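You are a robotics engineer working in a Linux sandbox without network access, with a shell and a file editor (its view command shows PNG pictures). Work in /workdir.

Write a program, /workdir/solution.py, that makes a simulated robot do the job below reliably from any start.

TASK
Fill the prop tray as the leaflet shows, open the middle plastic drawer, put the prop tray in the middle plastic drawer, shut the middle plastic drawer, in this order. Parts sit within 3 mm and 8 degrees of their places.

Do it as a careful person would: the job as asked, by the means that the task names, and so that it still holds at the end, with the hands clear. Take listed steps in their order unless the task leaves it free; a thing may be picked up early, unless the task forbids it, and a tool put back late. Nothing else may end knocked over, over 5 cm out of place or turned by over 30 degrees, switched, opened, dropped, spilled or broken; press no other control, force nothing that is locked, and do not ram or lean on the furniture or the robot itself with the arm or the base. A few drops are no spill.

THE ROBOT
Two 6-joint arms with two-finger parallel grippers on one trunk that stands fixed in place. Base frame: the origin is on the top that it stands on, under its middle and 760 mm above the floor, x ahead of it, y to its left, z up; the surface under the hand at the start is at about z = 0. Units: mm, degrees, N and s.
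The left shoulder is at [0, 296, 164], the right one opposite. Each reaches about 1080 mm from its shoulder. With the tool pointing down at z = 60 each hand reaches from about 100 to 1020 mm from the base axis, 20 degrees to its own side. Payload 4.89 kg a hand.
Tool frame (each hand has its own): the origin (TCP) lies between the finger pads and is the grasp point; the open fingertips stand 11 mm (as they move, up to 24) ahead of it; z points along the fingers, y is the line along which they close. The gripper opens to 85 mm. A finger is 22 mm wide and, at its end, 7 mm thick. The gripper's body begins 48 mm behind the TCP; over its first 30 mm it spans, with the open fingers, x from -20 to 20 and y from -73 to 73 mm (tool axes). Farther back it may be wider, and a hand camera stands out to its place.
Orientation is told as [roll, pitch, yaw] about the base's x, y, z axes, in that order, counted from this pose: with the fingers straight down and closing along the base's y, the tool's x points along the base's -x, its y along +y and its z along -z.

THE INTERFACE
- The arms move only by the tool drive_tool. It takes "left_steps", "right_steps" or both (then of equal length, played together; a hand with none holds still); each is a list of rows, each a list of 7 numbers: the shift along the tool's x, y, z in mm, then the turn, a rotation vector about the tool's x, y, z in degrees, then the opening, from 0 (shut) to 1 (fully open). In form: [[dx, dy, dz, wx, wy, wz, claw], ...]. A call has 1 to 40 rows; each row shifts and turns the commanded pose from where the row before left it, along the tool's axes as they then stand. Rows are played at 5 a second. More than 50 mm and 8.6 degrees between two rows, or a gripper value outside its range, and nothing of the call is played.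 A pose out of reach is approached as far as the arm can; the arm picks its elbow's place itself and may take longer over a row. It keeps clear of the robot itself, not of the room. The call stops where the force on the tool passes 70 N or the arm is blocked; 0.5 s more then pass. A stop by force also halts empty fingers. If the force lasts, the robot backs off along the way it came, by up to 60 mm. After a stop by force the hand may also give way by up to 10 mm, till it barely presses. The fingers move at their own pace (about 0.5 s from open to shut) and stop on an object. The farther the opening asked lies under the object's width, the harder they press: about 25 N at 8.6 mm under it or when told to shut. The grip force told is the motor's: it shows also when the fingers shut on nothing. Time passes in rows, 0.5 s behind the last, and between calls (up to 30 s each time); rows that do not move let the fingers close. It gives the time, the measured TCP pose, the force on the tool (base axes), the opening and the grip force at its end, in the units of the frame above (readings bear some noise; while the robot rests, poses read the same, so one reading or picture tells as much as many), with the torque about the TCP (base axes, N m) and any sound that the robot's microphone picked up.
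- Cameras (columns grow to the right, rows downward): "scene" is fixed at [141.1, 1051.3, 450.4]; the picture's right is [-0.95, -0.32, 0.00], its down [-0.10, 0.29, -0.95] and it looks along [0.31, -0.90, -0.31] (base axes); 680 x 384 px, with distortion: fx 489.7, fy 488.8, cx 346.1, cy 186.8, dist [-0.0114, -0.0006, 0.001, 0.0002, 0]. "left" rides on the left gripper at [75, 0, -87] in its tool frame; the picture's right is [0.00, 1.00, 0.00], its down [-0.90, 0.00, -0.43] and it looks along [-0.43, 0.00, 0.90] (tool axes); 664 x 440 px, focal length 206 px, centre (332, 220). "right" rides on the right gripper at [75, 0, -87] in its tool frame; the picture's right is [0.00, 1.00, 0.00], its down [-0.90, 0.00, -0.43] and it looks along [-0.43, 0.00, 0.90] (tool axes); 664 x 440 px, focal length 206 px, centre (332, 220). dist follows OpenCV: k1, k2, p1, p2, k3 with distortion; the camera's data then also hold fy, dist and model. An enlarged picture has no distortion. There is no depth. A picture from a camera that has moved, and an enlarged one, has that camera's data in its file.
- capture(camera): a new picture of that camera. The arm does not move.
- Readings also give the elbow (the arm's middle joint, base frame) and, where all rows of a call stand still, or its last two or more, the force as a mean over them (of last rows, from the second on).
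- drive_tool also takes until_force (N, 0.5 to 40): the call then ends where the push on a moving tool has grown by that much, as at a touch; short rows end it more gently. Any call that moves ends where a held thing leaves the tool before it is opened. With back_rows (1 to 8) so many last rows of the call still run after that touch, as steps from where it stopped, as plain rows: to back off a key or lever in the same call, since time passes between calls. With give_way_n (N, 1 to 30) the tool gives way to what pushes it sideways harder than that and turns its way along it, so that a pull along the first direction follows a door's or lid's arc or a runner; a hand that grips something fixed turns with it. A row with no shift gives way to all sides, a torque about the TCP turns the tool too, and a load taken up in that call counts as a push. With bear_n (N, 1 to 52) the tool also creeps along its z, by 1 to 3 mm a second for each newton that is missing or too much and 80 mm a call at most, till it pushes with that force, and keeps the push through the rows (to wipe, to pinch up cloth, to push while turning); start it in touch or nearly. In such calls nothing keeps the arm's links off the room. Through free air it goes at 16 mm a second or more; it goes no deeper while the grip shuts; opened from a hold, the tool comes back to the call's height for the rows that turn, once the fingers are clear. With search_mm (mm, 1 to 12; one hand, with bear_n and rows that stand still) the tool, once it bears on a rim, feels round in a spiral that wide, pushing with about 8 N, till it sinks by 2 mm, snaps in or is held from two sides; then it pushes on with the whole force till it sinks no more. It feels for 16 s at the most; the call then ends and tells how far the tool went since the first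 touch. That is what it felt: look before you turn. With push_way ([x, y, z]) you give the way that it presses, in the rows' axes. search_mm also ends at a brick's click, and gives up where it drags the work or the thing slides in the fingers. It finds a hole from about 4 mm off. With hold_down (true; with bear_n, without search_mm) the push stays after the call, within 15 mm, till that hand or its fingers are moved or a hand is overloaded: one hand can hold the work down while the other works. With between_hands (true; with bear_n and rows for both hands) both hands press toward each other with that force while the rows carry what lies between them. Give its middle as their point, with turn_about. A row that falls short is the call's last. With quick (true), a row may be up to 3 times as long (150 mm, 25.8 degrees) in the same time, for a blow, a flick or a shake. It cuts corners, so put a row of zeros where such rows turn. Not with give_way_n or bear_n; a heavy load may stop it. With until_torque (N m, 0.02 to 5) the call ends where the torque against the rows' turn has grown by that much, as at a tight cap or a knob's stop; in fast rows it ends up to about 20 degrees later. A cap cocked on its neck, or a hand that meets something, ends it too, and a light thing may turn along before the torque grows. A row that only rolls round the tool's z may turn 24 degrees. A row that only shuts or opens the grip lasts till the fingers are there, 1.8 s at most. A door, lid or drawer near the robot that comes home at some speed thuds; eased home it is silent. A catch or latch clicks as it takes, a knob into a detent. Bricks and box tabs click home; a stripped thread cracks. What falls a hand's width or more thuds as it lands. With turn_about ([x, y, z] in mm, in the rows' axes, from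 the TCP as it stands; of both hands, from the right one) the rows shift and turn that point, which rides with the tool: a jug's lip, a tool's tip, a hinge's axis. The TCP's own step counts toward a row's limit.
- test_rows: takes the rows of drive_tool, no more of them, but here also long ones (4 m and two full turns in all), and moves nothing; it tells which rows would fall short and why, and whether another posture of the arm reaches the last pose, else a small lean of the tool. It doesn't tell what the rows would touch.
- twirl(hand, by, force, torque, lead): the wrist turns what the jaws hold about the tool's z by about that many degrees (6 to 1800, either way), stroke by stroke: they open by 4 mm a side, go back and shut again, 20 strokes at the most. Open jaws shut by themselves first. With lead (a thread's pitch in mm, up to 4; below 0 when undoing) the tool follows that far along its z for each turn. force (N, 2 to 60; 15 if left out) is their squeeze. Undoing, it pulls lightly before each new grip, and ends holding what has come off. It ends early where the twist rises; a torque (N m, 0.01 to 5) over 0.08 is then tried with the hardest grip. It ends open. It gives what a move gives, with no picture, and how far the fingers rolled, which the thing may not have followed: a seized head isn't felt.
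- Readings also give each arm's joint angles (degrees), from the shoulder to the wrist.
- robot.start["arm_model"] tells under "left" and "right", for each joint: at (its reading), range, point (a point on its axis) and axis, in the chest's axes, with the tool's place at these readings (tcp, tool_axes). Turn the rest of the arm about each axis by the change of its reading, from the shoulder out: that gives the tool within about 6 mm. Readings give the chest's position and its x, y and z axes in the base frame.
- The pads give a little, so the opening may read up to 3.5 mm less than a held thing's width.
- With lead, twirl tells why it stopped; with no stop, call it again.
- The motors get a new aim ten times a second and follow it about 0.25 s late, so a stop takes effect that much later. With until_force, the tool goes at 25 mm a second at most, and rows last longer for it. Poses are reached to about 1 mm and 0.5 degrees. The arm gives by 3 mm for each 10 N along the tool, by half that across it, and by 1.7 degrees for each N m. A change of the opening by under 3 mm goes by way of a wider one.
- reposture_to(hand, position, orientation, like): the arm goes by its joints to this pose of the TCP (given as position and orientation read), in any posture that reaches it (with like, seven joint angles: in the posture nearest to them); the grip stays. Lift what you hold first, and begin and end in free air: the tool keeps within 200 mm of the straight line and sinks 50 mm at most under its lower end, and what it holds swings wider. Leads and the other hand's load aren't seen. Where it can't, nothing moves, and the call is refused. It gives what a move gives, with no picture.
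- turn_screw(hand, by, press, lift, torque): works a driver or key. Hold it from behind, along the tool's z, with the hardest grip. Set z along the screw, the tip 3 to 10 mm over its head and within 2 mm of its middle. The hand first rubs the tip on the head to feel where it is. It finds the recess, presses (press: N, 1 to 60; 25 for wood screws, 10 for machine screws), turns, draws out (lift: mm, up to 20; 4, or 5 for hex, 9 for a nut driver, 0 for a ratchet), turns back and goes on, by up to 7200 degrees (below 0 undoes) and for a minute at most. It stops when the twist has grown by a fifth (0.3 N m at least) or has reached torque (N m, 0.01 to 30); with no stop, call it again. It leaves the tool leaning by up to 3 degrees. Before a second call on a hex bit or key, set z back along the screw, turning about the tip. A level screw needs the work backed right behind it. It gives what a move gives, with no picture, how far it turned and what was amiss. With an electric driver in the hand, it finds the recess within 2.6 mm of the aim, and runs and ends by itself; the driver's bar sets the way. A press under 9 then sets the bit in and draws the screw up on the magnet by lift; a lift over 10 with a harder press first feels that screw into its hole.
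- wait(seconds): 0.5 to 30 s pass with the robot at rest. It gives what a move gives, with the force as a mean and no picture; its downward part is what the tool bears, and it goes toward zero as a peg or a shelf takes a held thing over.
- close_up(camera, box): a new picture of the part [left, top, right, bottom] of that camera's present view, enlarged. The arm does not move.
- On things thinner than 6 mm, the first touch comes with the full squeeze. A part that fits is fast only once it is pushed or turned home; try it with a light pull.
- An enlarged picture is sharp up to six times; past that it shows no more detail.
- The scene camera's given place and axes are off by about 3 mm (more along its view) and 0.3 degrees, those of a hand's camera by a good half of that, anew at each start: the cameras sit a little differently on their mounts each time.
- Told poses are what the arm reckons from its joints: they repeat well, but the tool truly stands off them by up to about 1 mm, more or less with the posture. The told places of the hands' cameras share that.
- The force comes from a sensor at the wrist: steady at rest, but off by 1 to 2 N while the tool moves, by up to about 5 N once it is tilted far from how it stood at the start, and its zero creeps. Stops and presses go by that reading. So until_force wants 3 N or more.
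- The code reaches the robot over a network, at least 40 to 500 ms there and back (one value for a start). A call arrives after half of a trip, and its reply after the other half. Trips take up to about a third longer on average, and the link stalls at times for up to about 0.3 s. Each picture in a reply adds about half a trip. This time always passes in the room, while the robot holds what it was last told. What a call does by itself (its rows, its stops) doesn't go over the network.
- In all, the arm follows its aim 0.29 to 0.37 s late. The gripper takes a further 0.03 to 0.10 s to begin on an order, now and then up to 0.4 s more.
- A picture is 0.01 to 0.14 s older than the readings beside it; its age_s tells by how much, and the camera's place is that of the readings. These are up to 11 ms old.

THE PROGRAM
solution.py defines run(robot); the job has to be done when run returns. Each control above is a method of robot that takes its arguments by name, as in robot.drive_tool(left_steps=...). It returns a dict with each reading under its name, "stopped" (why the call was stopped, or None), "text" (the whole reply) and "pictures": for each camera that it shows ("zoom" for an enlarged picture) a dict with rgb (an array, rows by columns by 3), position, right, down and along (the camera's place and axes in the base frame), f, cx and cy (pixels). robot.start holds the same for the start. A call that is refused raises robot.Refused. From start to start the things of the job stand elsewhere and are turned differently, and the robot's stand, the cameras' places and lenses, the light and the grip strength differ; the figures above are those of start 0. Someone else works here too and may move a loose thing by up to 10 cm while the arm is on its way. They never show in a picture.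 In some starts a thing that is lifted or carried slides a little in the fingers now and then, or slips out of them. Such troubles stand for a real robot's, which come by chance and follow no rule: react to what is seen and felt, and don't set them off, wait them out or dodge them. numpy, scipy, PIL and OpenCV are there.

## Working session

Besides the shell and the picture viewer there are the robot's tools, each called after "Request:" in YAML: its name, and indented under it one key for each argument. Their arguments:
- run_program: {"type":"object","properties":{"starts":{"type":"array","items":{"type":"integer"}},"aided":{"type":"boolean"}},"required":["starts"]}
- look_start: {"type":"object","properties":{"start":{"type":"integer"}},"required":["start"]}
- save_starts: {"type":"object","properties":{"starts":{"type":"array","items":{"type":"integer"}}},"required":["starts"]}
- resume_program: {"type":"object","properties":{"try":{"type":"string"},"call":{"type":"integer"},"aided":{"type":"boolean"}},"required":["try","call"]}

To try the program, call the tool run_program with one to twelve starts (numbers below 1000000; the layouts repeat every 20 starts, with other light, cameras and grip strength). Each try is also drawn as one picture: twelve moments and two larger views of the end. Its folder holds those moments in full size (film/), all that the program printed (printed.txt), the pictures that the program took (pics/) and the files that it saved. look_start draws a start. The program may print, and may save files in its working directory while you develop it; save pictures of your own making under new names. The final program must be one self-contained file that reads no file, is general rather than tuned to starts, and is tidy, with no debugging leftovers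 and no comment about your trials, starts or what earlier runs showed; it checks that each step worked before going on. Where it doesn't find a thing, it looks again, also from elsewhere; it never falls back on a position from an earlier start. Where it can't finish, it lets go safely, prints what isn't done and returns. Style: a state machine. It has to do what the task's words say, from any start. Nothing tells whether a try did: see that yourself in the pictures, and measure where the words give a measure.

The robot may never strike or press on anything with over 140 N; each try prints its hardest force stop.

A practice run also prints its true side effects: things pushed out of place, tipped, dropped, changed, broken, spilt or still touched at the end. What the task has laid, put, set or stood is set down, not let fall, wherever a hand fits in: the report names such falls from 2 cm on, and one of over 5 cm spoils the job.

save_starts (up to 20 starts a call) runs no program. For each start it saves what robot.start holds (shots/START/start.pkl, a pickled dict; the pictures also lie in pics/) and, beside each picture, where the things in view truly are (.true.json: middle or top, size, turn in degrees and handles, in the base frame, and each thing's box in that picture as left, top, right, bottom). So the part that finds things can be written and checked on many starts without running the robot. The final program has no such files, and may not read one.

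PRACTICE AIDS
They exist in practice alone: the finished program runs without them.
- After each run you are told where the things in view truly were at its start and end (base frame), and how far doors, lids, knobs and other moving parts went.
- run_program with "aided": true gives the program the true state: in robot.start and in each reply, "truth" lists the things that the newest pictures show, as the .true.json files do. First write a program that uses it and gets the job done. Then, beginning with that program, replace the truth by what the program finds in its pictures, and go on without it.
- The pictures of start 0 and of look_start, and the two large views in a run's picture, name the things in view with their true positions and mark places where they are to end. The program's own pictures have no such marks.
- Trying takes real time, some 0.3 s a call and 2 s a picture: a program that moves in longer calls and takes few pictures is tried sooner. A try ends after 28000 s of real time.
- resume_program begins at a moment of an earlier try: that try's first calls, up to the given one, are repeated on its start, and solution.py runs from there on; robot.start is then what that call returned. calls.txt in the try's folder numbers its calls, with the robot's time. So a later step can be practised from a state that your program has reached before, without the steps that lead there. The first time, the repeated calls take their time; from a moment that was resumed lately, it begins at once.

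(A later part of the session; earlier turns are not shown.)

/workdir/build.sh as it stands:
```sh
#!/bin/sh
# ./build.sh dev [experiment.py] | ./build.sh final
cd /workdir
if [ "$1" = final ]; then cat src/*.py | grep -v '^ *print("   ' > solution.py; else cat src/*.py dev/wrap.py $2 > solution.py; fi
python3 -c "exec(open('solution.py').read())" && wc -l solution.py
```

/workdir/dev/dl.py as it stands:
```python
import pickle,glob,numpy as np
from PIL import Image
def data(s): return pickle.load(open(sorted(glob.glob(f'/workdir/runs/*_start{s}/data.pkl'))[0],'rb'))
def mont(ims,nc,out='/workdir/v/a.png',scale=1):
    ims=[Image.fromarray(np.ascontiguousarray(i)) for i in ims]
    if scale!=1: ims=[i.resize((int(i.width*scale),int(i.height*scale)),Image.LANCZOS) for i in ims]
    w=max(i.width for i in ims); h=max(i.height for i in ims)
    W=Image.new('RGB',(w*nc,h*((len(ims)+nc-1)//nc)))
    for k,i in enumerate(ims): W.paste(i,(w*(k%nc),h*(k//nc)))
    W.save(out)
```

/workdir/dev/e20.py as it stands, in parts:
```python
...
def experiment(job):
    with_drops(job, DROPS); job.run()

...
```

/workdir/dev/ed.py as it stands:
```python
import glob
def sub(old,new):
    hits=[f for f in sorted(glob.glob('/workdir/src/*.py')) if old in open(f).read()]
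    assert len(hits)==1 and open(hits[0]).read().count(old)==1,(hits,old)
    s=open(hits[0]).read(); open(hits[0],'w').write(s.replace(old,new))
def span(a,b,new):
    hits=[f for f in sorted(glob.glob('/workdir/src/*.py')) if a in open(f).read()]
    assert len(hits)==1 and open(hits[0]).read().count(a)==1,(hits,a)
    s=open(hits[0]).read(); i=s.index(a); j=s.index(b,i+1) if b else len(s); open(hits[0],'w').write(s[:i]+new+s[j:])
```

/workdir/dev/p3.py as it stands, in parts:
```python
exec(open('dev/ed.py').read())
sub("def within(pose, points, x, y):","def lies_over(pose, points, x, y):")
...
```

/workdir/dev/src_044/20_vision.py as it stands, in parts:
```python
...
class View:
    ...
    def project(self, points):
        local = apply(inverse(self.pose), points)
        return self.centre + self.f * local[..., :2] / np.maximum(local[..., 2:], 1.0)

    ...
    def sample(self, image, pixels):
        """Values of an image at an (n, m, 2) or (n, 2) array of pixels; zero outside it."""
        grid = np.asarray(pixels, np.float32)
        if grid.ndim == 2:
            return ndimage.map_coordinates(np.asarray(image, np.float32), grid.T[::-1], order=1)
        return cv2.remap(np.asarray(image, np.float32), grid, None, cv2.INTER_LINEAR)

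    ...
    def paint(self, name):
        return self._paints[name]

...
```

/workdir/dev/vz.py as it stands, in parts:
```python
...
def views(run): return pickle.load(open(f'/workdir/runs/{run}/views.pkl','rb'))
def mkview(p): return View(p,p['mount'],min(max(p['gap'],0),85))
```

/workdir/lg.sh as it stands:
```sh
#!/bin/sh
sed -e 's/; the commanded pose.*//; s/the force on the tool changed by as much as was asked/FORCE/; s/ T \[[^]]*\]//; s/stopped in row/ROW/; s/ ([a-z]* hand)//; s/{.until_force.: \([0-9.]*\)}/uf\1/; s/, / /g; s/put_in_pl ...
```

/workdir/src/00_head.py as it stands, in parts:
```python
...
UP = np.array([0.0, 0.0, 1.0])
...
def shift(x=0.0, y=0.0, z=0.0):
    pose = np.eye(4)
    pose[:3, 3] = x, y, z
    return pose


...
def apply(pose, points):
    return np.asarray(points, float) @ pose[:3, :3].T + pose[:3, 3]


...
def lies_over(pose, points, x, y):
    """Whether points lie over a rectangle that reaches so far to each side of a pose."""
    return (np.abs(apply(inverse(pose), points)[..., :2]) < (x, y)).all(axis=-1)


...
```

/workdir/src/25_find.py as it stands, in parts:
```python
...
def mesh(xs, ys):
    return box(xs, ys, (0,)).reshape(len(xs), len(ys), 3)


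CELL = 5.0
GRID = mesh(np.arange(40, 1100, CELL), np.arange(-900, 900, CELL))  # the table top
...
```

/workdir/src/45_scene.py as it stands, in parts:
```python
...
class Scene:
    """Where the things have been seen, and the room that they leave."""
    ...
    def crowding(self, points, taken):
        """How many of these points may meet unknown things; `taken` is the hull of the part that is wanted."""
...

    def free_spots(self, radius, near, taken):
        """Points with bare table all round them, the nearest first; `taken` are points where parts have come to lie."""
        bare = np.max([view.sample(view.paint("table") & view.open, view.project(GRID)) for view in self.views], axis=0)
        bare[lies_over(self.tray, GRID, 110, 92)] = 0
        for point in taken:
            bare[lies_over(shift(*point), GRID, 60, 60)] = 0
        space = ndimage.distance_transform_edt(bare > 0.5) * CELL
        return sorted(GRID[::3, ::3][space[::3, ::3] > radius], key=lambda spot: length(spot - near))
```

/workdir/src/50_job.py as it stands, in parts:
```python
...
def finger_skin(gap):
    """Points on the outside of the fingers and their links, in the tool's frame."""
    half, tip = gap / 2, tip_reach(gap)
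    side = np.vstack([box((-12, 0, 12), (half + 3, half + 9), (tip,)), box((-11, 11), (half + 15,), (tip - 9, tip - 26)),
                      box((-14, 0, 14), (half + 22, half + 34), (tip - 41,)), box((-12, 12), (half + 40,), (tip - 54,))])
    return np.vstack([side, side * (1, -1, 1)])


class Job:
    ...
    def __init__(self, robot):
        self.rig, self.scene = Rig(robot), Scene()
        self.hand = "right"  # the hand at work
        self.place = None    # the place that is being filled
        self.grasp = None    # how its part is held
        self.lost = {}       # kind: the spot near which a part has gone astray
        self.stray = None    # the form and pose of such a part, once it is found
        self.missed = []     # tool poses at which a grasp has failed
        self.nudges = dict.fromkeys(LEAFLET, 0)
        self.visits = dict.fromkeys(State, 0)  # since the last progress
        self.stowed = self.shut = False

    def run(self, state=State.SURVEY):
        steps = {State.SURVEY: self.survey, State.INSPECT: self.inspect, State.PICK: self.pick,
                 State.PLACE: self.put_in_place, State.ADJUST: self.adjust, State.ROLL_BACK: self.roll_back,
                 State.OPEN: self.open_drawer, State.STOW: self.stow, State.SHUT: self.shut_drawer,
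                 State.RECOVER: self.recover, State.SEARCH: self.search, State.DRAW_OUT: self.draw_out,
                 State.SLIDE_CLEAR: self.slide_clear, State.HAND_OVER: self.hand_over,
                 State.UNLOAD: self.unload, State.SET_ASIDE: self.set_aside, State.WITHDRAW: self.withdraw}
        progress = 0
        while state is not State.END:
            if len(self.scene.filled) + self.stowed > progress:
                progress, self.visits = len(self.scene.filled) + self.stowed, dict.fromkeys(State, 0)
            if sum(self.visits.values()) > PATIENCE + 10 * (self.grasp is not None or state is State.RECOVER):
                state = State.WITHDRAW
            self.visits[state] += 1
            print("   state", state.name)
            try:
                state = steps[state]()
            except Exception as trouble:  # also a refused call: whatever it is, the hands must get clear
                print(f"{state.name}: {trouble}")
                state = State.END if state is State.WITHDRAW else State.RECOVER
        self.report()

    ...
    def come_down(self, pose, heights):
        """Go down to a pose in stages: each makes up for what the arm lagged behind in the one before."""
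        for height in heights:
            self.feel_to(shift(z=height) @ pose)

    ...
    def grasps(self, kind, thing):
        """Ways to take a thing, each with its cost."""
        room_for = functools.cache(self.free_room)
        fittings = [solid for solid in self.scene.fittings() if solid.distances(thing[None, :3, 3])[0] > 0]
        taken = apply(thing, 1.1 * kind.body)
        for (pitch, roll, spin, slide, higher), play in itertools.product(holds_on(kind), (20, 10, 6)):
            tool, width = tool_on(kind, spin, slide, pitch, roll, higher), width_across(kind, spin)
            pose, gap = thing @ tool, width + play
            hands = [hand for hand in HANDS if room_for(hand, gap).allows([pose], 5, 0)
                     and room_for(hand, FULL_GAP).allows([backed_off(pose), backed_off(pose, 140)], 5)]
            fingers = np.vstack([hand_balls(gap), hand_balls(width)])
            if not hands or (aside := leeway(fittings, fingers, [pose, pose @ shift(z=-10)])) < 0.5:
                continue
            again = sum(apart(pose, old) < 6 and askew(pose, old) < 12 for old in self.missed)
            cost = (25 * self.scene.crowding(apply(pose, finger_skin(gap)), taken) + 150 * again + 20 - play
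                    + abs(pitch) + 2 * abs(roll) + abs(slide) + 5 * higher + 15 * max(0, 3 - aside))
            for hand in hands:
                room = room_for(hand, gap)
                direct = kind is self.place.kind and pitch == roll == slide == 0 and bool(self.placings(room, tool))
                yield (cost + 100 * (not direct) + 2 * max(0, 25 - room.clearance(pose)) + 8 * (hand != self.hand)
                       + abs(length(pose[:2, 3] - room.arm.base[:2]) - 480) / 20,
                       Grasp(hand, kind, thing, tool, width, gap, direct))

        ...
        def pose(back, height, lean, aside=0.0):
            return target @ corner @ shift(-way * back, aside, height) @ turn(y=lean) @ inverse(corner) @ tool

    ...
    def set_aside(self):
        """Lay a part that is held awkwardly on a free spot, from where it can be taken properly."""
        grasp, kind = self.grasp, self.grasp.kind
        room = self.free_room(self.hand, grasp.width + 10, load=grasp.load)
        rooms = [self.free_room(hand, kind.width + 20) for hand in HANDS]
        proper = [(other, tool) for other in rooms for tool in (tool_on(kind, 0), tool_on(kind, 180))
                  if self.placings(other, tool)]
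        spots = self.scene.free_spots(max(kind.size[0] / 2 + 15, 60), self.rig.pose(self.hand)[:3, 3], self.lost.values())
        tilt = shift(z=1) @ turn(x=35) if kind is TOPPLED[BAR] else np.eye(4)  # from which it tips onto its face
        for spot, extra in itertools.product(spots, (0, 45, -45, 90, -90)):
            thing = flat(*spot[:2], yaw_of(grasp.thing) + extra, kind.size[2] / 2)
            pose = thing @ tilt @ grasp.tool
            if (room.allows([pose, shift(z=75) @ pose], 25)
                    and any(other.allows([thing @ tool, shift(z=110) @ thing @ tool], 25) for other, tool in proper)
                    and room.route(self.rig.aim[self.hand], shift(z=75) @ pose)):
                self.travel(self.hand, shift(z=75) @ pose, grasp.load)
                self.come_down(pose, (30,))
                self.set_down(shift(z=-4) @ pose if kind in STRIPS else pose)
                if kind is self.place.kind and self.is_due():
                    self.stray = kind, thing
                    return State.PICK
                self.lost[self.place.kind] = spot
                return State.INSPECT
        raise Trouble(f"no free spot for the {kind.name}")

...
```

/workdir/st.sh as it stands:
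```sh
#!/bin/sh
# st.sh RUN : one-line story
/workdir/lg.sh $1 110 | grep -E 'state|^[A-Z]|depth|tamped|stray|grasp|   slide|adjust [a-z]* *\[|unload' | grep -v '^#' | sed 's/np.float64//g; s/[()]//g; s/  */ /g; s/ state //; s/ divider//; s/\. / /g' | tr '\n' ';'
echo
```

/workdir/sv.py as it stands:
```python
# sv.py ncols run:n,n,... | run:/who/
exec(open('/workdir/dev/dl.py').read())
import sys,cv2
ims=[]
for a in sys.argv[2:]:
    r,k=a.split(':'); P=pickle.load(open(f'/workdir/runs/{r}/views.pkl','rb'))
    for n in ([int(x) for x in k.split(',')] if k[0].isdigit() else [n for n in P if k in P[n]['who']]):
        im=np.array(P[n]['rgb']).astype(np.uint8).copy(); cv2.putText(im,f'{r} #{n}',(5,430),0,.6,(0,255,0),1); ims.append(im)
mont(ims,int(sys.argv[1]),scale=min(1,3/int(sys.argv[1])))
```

```bash
cd /workdir && for s in 63 64 66 68; do ./st.sh 045_start$s | sed 's/PICK;//g; s/PLACE;INSPECT;//g' | cut -c1-1900; echo; done; ./lg.sh 045_start69 150 | grep -v '^     off' | grep -n -A8 -m1 'state SET_ASIDE'; grep -o "('screwdriver small[^)]*)" runs/045_start68/log.txt | uniq
```

```text
SURVEY;INSPECT; grasp long right 7 True 23 [523 7 22.] [-0 0 20.];PLACE;PLACE: TEST DROP long at row 7 of 14;RECOVER;SEARCH; stray [0.99 3 424.6 -2.3 18.4]; grasp long right 104 False 40 [425 -2 18.] [-0 0 23.];HAND_OVER;SET_ASIDE; grasp long left 7 True 23 [205 120 10.] [-0 0 20.];PLACE; depth 0.1 0;INSPECT; grasp long left 5 True 23 [477 5 22.] [-0 0 20.];PICK: the long has slipped out;RECOVER;SEARCH; stray [1.05 20 477.2 3.8 22.0]; grasp long left 5 True 23 [477 4 22.] [-0 0 20.];PLACE;PLACE: the does not find its slot;RECOVER;SET_ASIDE; grasp long left 7 True 23 [205 120 10.] [-0 0 20.];PLACE; depth 2.7 0; tamped -0.84;INSPECT; grasp short left 9 True 23 [567 2 22.] [-0 0 20.];PLACE;PLACE: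 TEST DROP short at row 12 of 14;RECOVER;SEARCH; stray [1.05 20 344.8 -33.5 14.0]; grasp short left 13 True 13 [345 -34 14.] [-0 0 20.];PLACE; depth 0.1 0;INSPECT; grasp eggplant left 22 True 51.3 [314 186 16.] [16 0 21.]; grasp pepper right 30 True 62.6 [ 348 -476 22.] [ 6 -0 19.]; grasp carrot left 24 True 60 [444 193 20.] [16 0 20.];ADJUST; adjust pepper [-1.7 -1 0.7];INSPECT; grasp wooden bar left 11 True 52 [ 390 -191 8.] [ 0 -0 26.];PLACE;PLACE: TEST DROP wooden bar at row 11 of 13;RECOVER;SEARCH; stray [0.98 32 344.7 -51.5 20.0]; grasp wooden bar left 181 False 82 [345 -52 20.] [26 -0 27.];PICK: ROW 9: FORCE;RECOVER;SEARCH; stray [1.03 32 345.7 -50.8 20.0]; grasp wooden bar left 180 False 25 [346 -51 20.] [26 0 32.];SET_ASIDE;INSPECT;ADJUST; adjust eggplant [ 2.1 -10.8 -1.1];INSPECT;SEARCH; stray [1.02 15 389.7 -182.2 7.5]; grasp wooden bar right 4 True 52 [ 390 -182 8.] [-0 0 26.];WITHDRAW;

SURVEY;INSPECT; grasp long right 10 True 23 [535 75 22.] [-0 0 20.];PLACE;PLACE: TEST DROP long at row 2 of 11;RECOVER;SEARCH; stray [1.05 20 512.5 74.5 22.0]; grasp long right 27 True 9 [512 74 22.] [-0 0 20.];PLACE; depth 0.1 0;INSPECT; grasp long right 9 True 23 [490 74 22.] [-0 0 20.];PLACE; depth 0.2 0;INSPECT; grasp short right 12 True 23 [580 76 22.] [-0 0 20.];PLACE;PLACE: TEST DROP short at row 10 of 12;RECOVER;SEARCH; stray [0.99 20 313.1 21.4 27.2]; grasp short right 1 True 23 [313 21 27.] [-0 0 20.];PLACE; depth -0.16 0;INSPECT; grasp eggplant right 8 True 51.3 [ 355 -283 16.] [16 0 21.]; grasp pepper right 63 True 62.6 [ 683 -215 22.] [ 6 0 19.]; grasp carrot right 9 True 60 [ 342 -405 20.] [16 0 20.];ADJUST; adjust carrot [ 1.7 -0.5 -0.2];INSPECT; grasp wooden bar right 14 True 52 [709 -41 8.] [-0 0 26.];PLACE;PLACE: TEST DROP wooden bar at row 14 of 20;RECOVER;SEARCH;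 stray [0.93 15 378.3 12.6 17.9]; grasp wooden bar right 23 True 52 [378 13 18.] [-0 0 26.];PICK: the fingers did not close on the wooden bar;RECOVER;SEARCH; stray [1.02 15 385.9 15.8 7.5]; grasp wooden bar right 38 True 38 [386 16 8.] [-0 0 26.];ADJUST; adjust carrot [ 2.9 -1.6 0.5];INSPECT;ADJUST; adjust eggplant [0.8 1.7 2.3];INSPECT;WITHDRAW;

SURVEY;INSPECT; grasp long right 9 True 23 [499 76 22.] [-0 0 20.];PLACE;PLACE: TEST DROP long at row 9 of 11;RECOVER;SEARCH; stray [0.78 20 286.3 -24.7 22.0];SLIDE_CLEAR; slide 10 123 [0 0.];SEARCH; stray [1.02 3 246.4 107.7 5.5]; grasp long left 106 False 40 [246 108 6.] [-0 0 23.];HAND_OVER;SET_ASIDE; grasp long right 1 True 23 [400 -60 10.] [-0 0 20.];PLACE; depth -0.2 0;INSPECT; grasp long right 7 True 23 [455 65 22.] [-0 0 20.];PLACE; depth -0.1 0;INSPECT; grasp short right 11 True 23 [542 88 22.] [-0 0 20.];PLACE;PLACE: TEST DROP short at row 3 of 12;RECOVER;SEARCH; stray [1.05 20 493.7 95.9 22.0]; grasp short right 10 True 23 [494 96 22.] [-0 0 20.];PLACE; depth -0.3 0;INSPECT; grasp eggplant right 5 True 51.3 [ 354 -168 16.] [16 0 21.]; grasp pepper right 6 True 62.6 [ 581 -306 22.] [ 6 0 19.]; grasp carrot right 41 True 60 [ 249 -283 20.] [16 0 20.]; grasp wooden bar right 108 True 52 [ 644 -147 8.] [-0 0 26.];PICK: ROW 12: FORCE;RECOVER;SEARCH; stray [1.0 15 643.2 -146.4 7.5]; grasp wooden bar right 68 True 42 [ 643 -146 8.] [ 0 -0 26.];PLACE;PLACE: TEST DROP wooden bar at row 11 of 15;RECOVER;SEARCH; stray [0.98 15 345.2 48.8 20.4]; grasp wooden bar right 46 True 38 [345 49 20.] [-0 0 26.];WITHDRAW;

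SURVEY;INSPECT; grasp long right 9 True 23 [519 49 22.] [-0 0 20.];PLACE;PLACE: TEST DROP long at row 2 of 9;RECOVER;SEARCH; stray [1.05 20 506.4 49.0 22.0]; grasp long right 8 True 23 [506 49 22.] [-0 0 20.];PLACE; depth 0.1 0;INSPECT; grasp long right 7 True 23 [474 49 22.] [-0 0 20.];PLACE; depth 0.1 0;INSPECT; grasp short right 10 True 23 [564 46 22.] [-0 0 20.];PLACE;PLACE: TEST DROP short at row 2 of 10;RECOVER;SEARCH; stray [1.04 20 547.1 50.6 22.0]; grasp short right 10 True 23 [547 51 22.] [-0 0 20.];PLACE; depth 0.21 0;INSPECT; grasp eggplant right 22 True 51.3 [ 259 -254 16.] [16 0 21.];ADJUST; adjust eggplant [-1.8 2.4 -0 ];INSPECT; grasp pepper right 195 False 62.6 [ 632 -279 22.] [-5 -4 15.];SET_ASIDE; grasp pepper right 3 True 62.6 [ 430 -210 22.] [ 6 0 19.]; grasp carrot left 14 True 60 [421 298 20.] [16 -0 20.]; grasp wooden bar left 15 True 52 [ 587 -168 8.] [-0 0 26.];PLACE;PLACE: TEST DROP wooden bar at row 3 of 14;RECOVER;SEARCH; stray [1.0 15 517.7 -168.5 7.5]; grasp wooden bar right 2 True 52 [ 518 -169 8.] [-0 0 26.];WITHDRAW;

193:   state SET_ASIDE
194-#137 313.8 experiment/set_aside/travel/spoiled l n9  [346.8 134.4 104.9] [0.0 0.1 179.9] F [0.3 0.3 0.6] gap 2.8 39.3 
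195-#138 316.2 experiment/set_aside/come_down/feel_to/spoiled l n9 uf5.0 [347.1 134.5 75.4] [0.1 0.1 179.9] F [-0.1 0.0 1.7] gap 2.8 39.7 ROW 8: FORCE
196-SET_ASIDE: ROW 8: FORCE
197-   state RECOVER
198-#139 318.2 experiment/recover/spoiled l n6  [347.2 134.7 110.2] [0.1 0.1 179.9] F [0.1 0.7 -0.4] gap 2.8 39.4 
199-   state SET_ASIDE
200-#140 319.9 experiment/set_aside/travel/spoiled l n4  [332.2 135.3 105.1] [0.1 0.1 179.9] F [0.7 0.7 0.9] gap 2.8 39.0 
201-#141 322.4 experiment/set_aside/come_down/feel_to/spoiled l n9 uf5.0 [332.4 134.8 75.1] [0.1 0.1 179.9] F [-0.3 0.8 1.0] gap 2.8 39.3 ROW 8: FORCE
```

View /workdir/runs/045_start68/film.png

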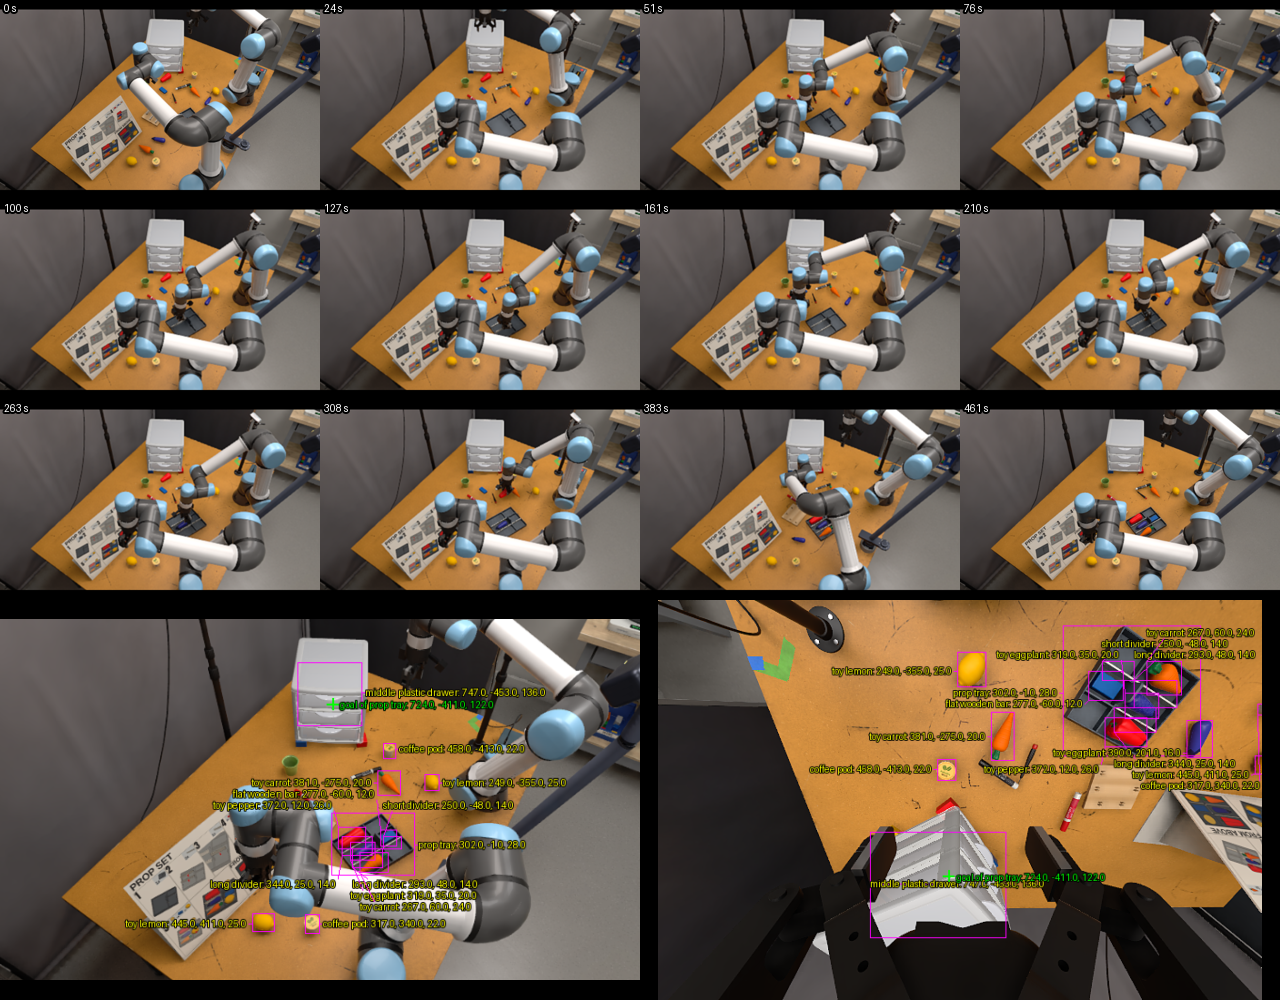

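```bash
cd /workdir && cat > dev/t62.py <<'EOF'
exec(open('dev/vz.py').read())
import sys
from PIL import Image
rows=[]
for run in sys.argv[1:]:
    V=views(run); ks=[k for k in sorted(V) if V[k]['who'].split('/')[-1]=='survey' and V[k]['f']<210][:4]
    vs=[mkview(V[k]) for k in ks]
    G=mesh(np.arange(150,750,2.),np.arange(-500,400,2.))
    t=[]
    for v in vs:
        px=v.project(G); im=(v.sample(v.rgb,px)*255).astype(np.uint8); b=v.sample(v.paint('table')&v.open,px)>.5
        e=b&~ndimage.binary_erosion(b); im[e]=(0,255,255); t.append(im.transpose(1,0,2))
    bare=np.max([v.sample(v.paint('table')&v.open,v.project(G)) for v in vs],axis=0)>.5
    t.append(np.dstack([bare.T.astype(np.uint8)*255]*3))
    rows.append(np.hstack(t))
Image.fromarray(np.vstack(rows)).save('v/a.png')
EOF
python3 dev/t62.py 045_start68 045_start69
```

```text
(no output)
```

View /workdir/v/a.png

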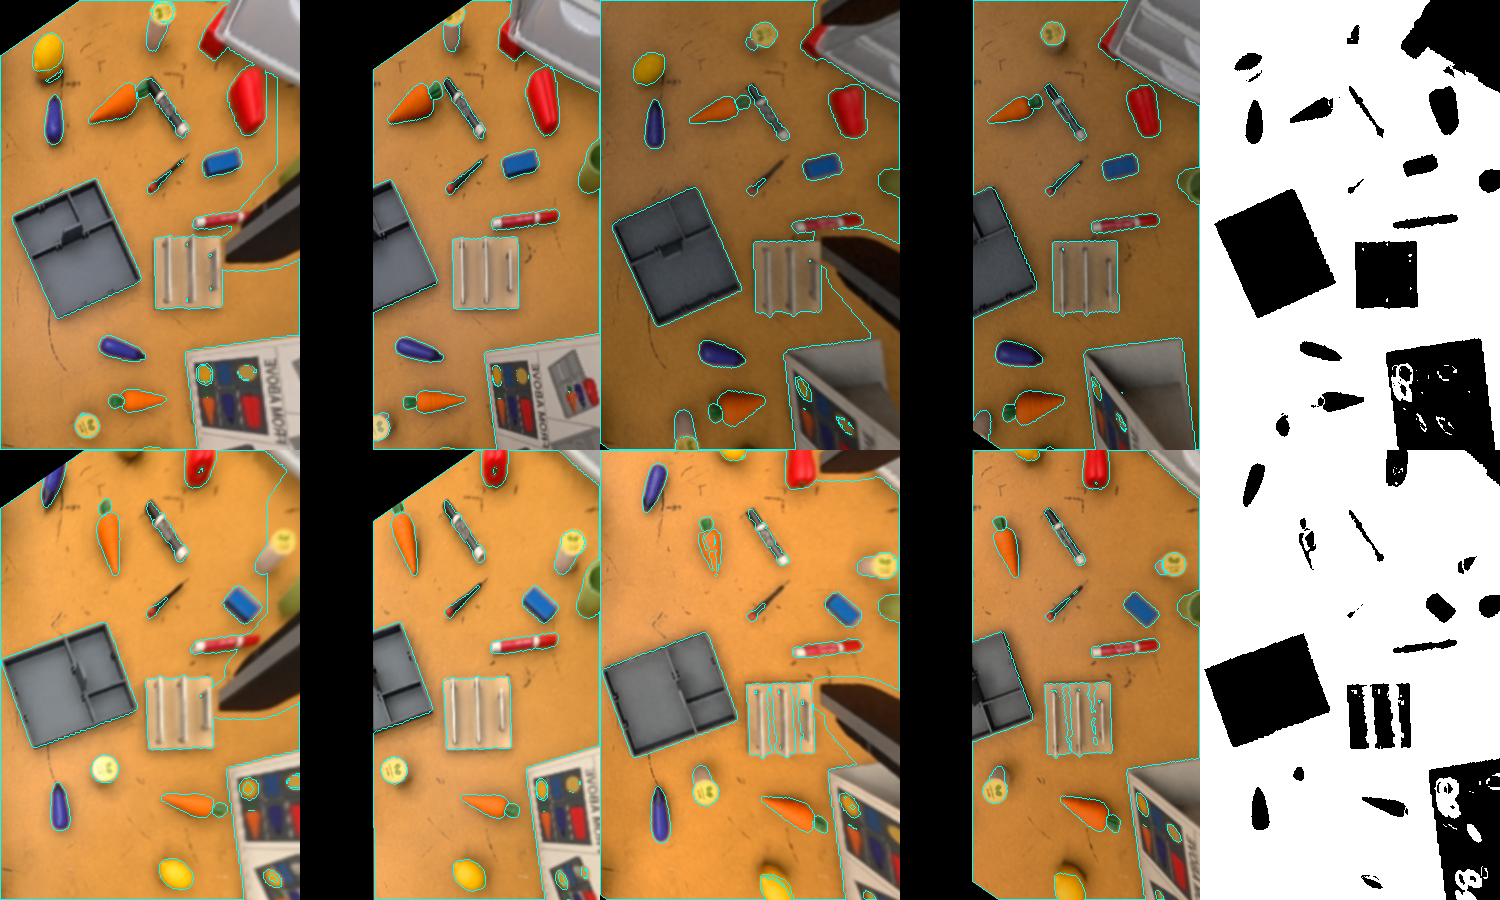

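```bash
cd /workdir && cat > dev/p4.py <<'EOF'
exec(open('dev/ed.py').read())
span('''    def free_spots(self''','''        return sorted(GRID''','''    def free_spots(self, radius, near, taken):
        """Points with bare table all round them, the nearest first, and none by the points that are `taken`."""
        votes = np.zeros(GRID.shape[:2])
        for view in self.views:
            steepness = view.pose[2, 3] / np.linalg.norm(GRID - view.pose[:3, 3], axis=2)
            votes += steepness ** 6 * view.sample(view.open * (view.paint("table") - 0.7), view.project(GRID + 5 * UP))
        votes[lies_over(self.tray, GRID, 110, 92)] = 0
        for point in taken:
            votes[lies_over(shift(*point), GRID, 50, 50)] = 0
        space = ndimage.distance_transform_edt(votes > 0.01) * CELL
''')
sub('''        spots = self.scene.free_spots(max(kind.size[0] / 2 + 15, 60), self.rig.pose(self.hand)[:3, 3], self.lost.values())
''','''        spots = self.scene.free_spots(max(kind.size[0] / 2 + 15, 60), self.rig.pose(self.hand)[:3, 3],
                                      [*self.lost.values(), *(pose[:3, 3] for pose in self.missed)])
''')
sub('''                self.come_down(pose, (30,))
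''','''                self.missed.append(pose)
                self.come_down(pose, (30,))
                self.missed.pop()
''')
sub("# tool poses at which a grasp has failed","# tool poses at which taking or laying down a part has failed")
EOF
python3 dev/p4.py; cat > dev/t63.py <<'EOF'
exec(open('dev/vz.py').read())
import sys,os
from PIL import Image
T=[]
for run in sorted(os.listdir('runs')):
    if run[:3] not in ('036','039','040'): continue
    V=views(run); ks=[k for k in sorted(V) if V[k]['who'].split('/')[-1]=='survey' and V[k]['f']<210][:4]
    c=Scene(); c.views=[mkview(V[k]) for k in ks]; c.tray=[V[k]['tray'] for k in sorted(V) if V[k]['tray'] is not None][0]
    im=np.zeros((60,120,3),np.uint8)
    for r,col in ((0,(255,255,255)),(60,(255,200,0)),(76.5,(0,200,0))):
        for p in c.free_spots(r,np.zeros(3),[]):
            i,j=int((p[0]-40)/15),int((p[1]+900)/15)
            if i<60: im[i,j]=col
    T.append(cv2.resize(im[::-1,::-1],None,fx=3,fy=3,interpolation=cv2.INTER_NEAREST))
Image.fromarray(np.vstack([np.hstack(T[i:i+4]) for i in range(0,20,4)])).save('v/a.png')
EOF
python3 dev/t63.py; ./lg.sh 045_start66 190 | grep -v '^     off' | grep -B7 -A1 'PICK: ROW' | sed 's/experiment.//; s/.spoiled//'
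```

```text
   state PICK
   grasp wooden bar right 108 True 52 [ 644. -147.    8.] [-0.  0. 26.]
#225 420.1 pick/bring/travel r n24  [644.4 -147.4 100.1] [-0.1 -0.1 103.8] F [-0.3 0.2 0.2] gap 84.9 0.0 
#226 pic pick/sight
   sight [ 0.49  0.6  -0.07  0.95]
#227 421.8 pick r n4  [643.6 -146.4 90.4] [0.0 -0.1 103.8] F [-0.1 0.2 0.2] gap 52.1 0.0 
#228 425.1 pick/feel_to r n12 uf5.0 [644.0 -146.4 35.6] [-0.2 -0.1 103.8] F [-0.3 0.0 0.9] gap 52.1 0.1 ROW 12: FORCE
PICK: ROW 12: FORCE
   state RECOVER
```

View /workdir/v/a.png

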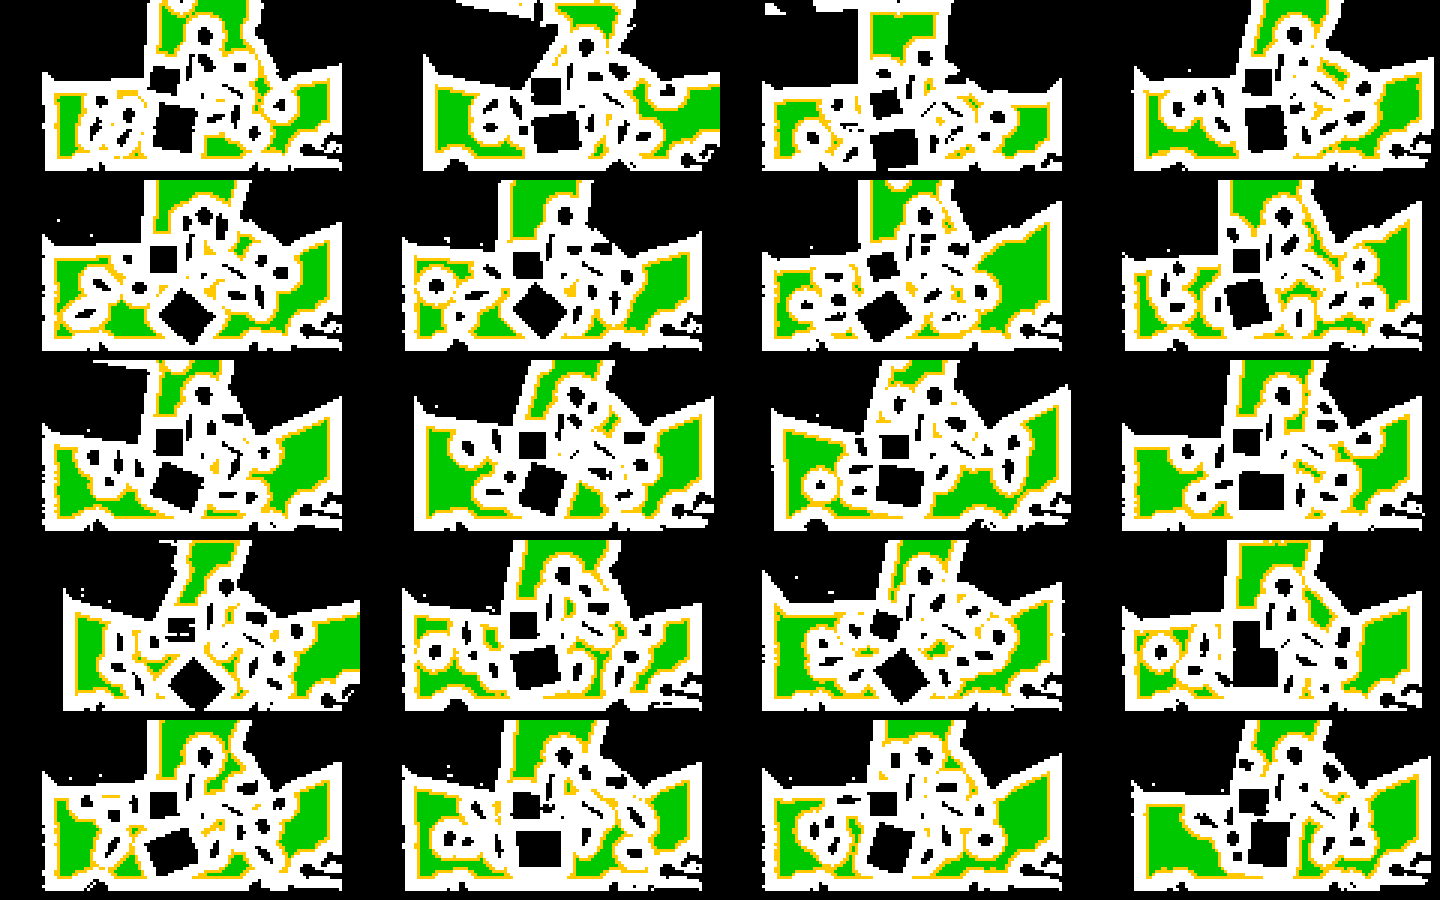

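```bash
cd /workdir && ./st.sh 036_start46 | grep -o 'grasp wooden[^;]*;[^;]*;'; python3 sv.py 2 045_start66:226,233; ./lg.sh 045_start66 130 | grep -v '^     off' | grep -A24 'PICK: ROW' | sed 's/experiment.//; s/.spoiled//' | grep -E 'pick|pic'
```

```text
grasp wooden bar right 72 True 38 [ 641 -148 8.] [-0 0 26.];PLACE;
#233 pic search
#235 pic search
#237 pic search
#238 451.3 pick/bring/travel r n26  [642.9 -146.3 100.3] [-0.3 0.0 -76.4] F [-0.2 0.0 0.0] gap 84.9 0.0 
#239 pic pick/sight
#240 453.1 pick r n4  [643.9 -147.2 90.1] [-0.3 0.0 -76.3] F [-0.4 0.1 -0.1] gap 42.5 0.0 
#241 456.1 pick/feel_to r n12 uf5.0 [643.7 -147.3 33.3] [-0.3 0.0 -76.3] F [-0.3 0.2 0.3] gap 42.5 0.1 
#242 458.0 pick/grip r n2  [643.7 -147.3 33.5] [-0.3 0.0 -76.3] F [-0.1 -0.1 0.6] gap 31.9 31.5 
#243 459.3 pick r n3  [643.2 -147.3 45.5] [-0.2 0.0 -76.3] F [0.0 0.2 -0.2] gap 31.9 31.6 
#244 460.9 pick r n5  [643.1 -147.0 110.0] [-0.3 0.0 -76.3] F [0.1 0.0 -0.3] gap 31.9 32.2 
```

View /workdir/v/a.png

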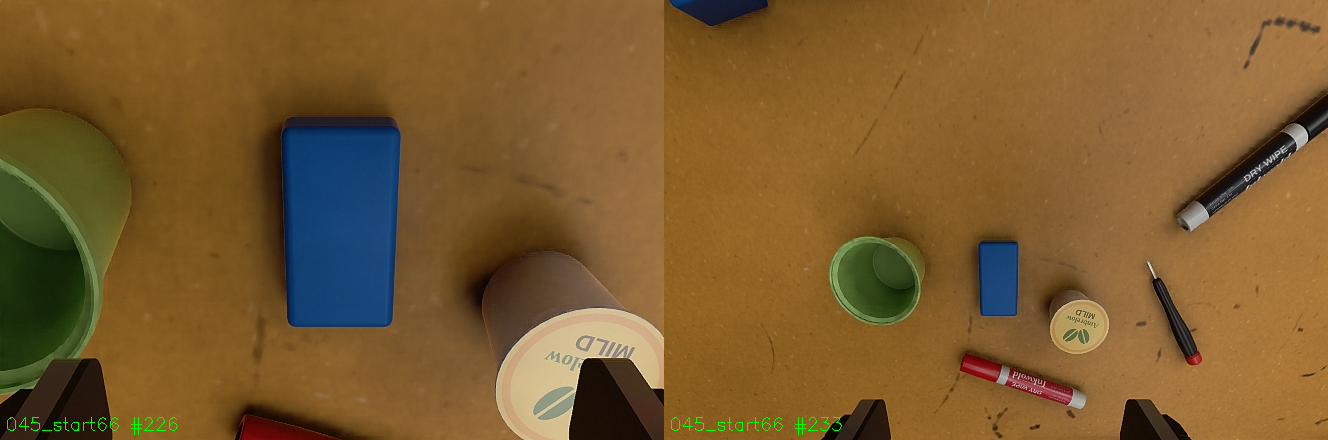

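```bash
cd /workdir && cat > dev/p5.py <<'EOF'
exec(open('dev/ed.py').read())
span('''            cost = (25 * self.scene.crowding''','''            for hand in hands:''','''            crowding = self.scene.crowding(apply(pose, finger_skin(gap)), taken)
            cost = ((18 + play) * crowding + 150 * again + 20 - play + 15 * max(0, 3 - aside)
                    + abs(pitch) + 2 * abs(roll) + abs(slide) + 5 * higher)
''')
sub('''                print(f"{state.name}: {trouble}")''','''                print(f"{state.name}: {str(trouble).split(';')[0]}")''')
EOF
python3 dev/p5.py; sed -i 's/with_drops(job, DROPS)$/with_drops(job, DROPS, 0.35, 1.0)/' dev/e20.py; ./build.sh dev dev/e20.py
```

```text
2083 solution.py
```

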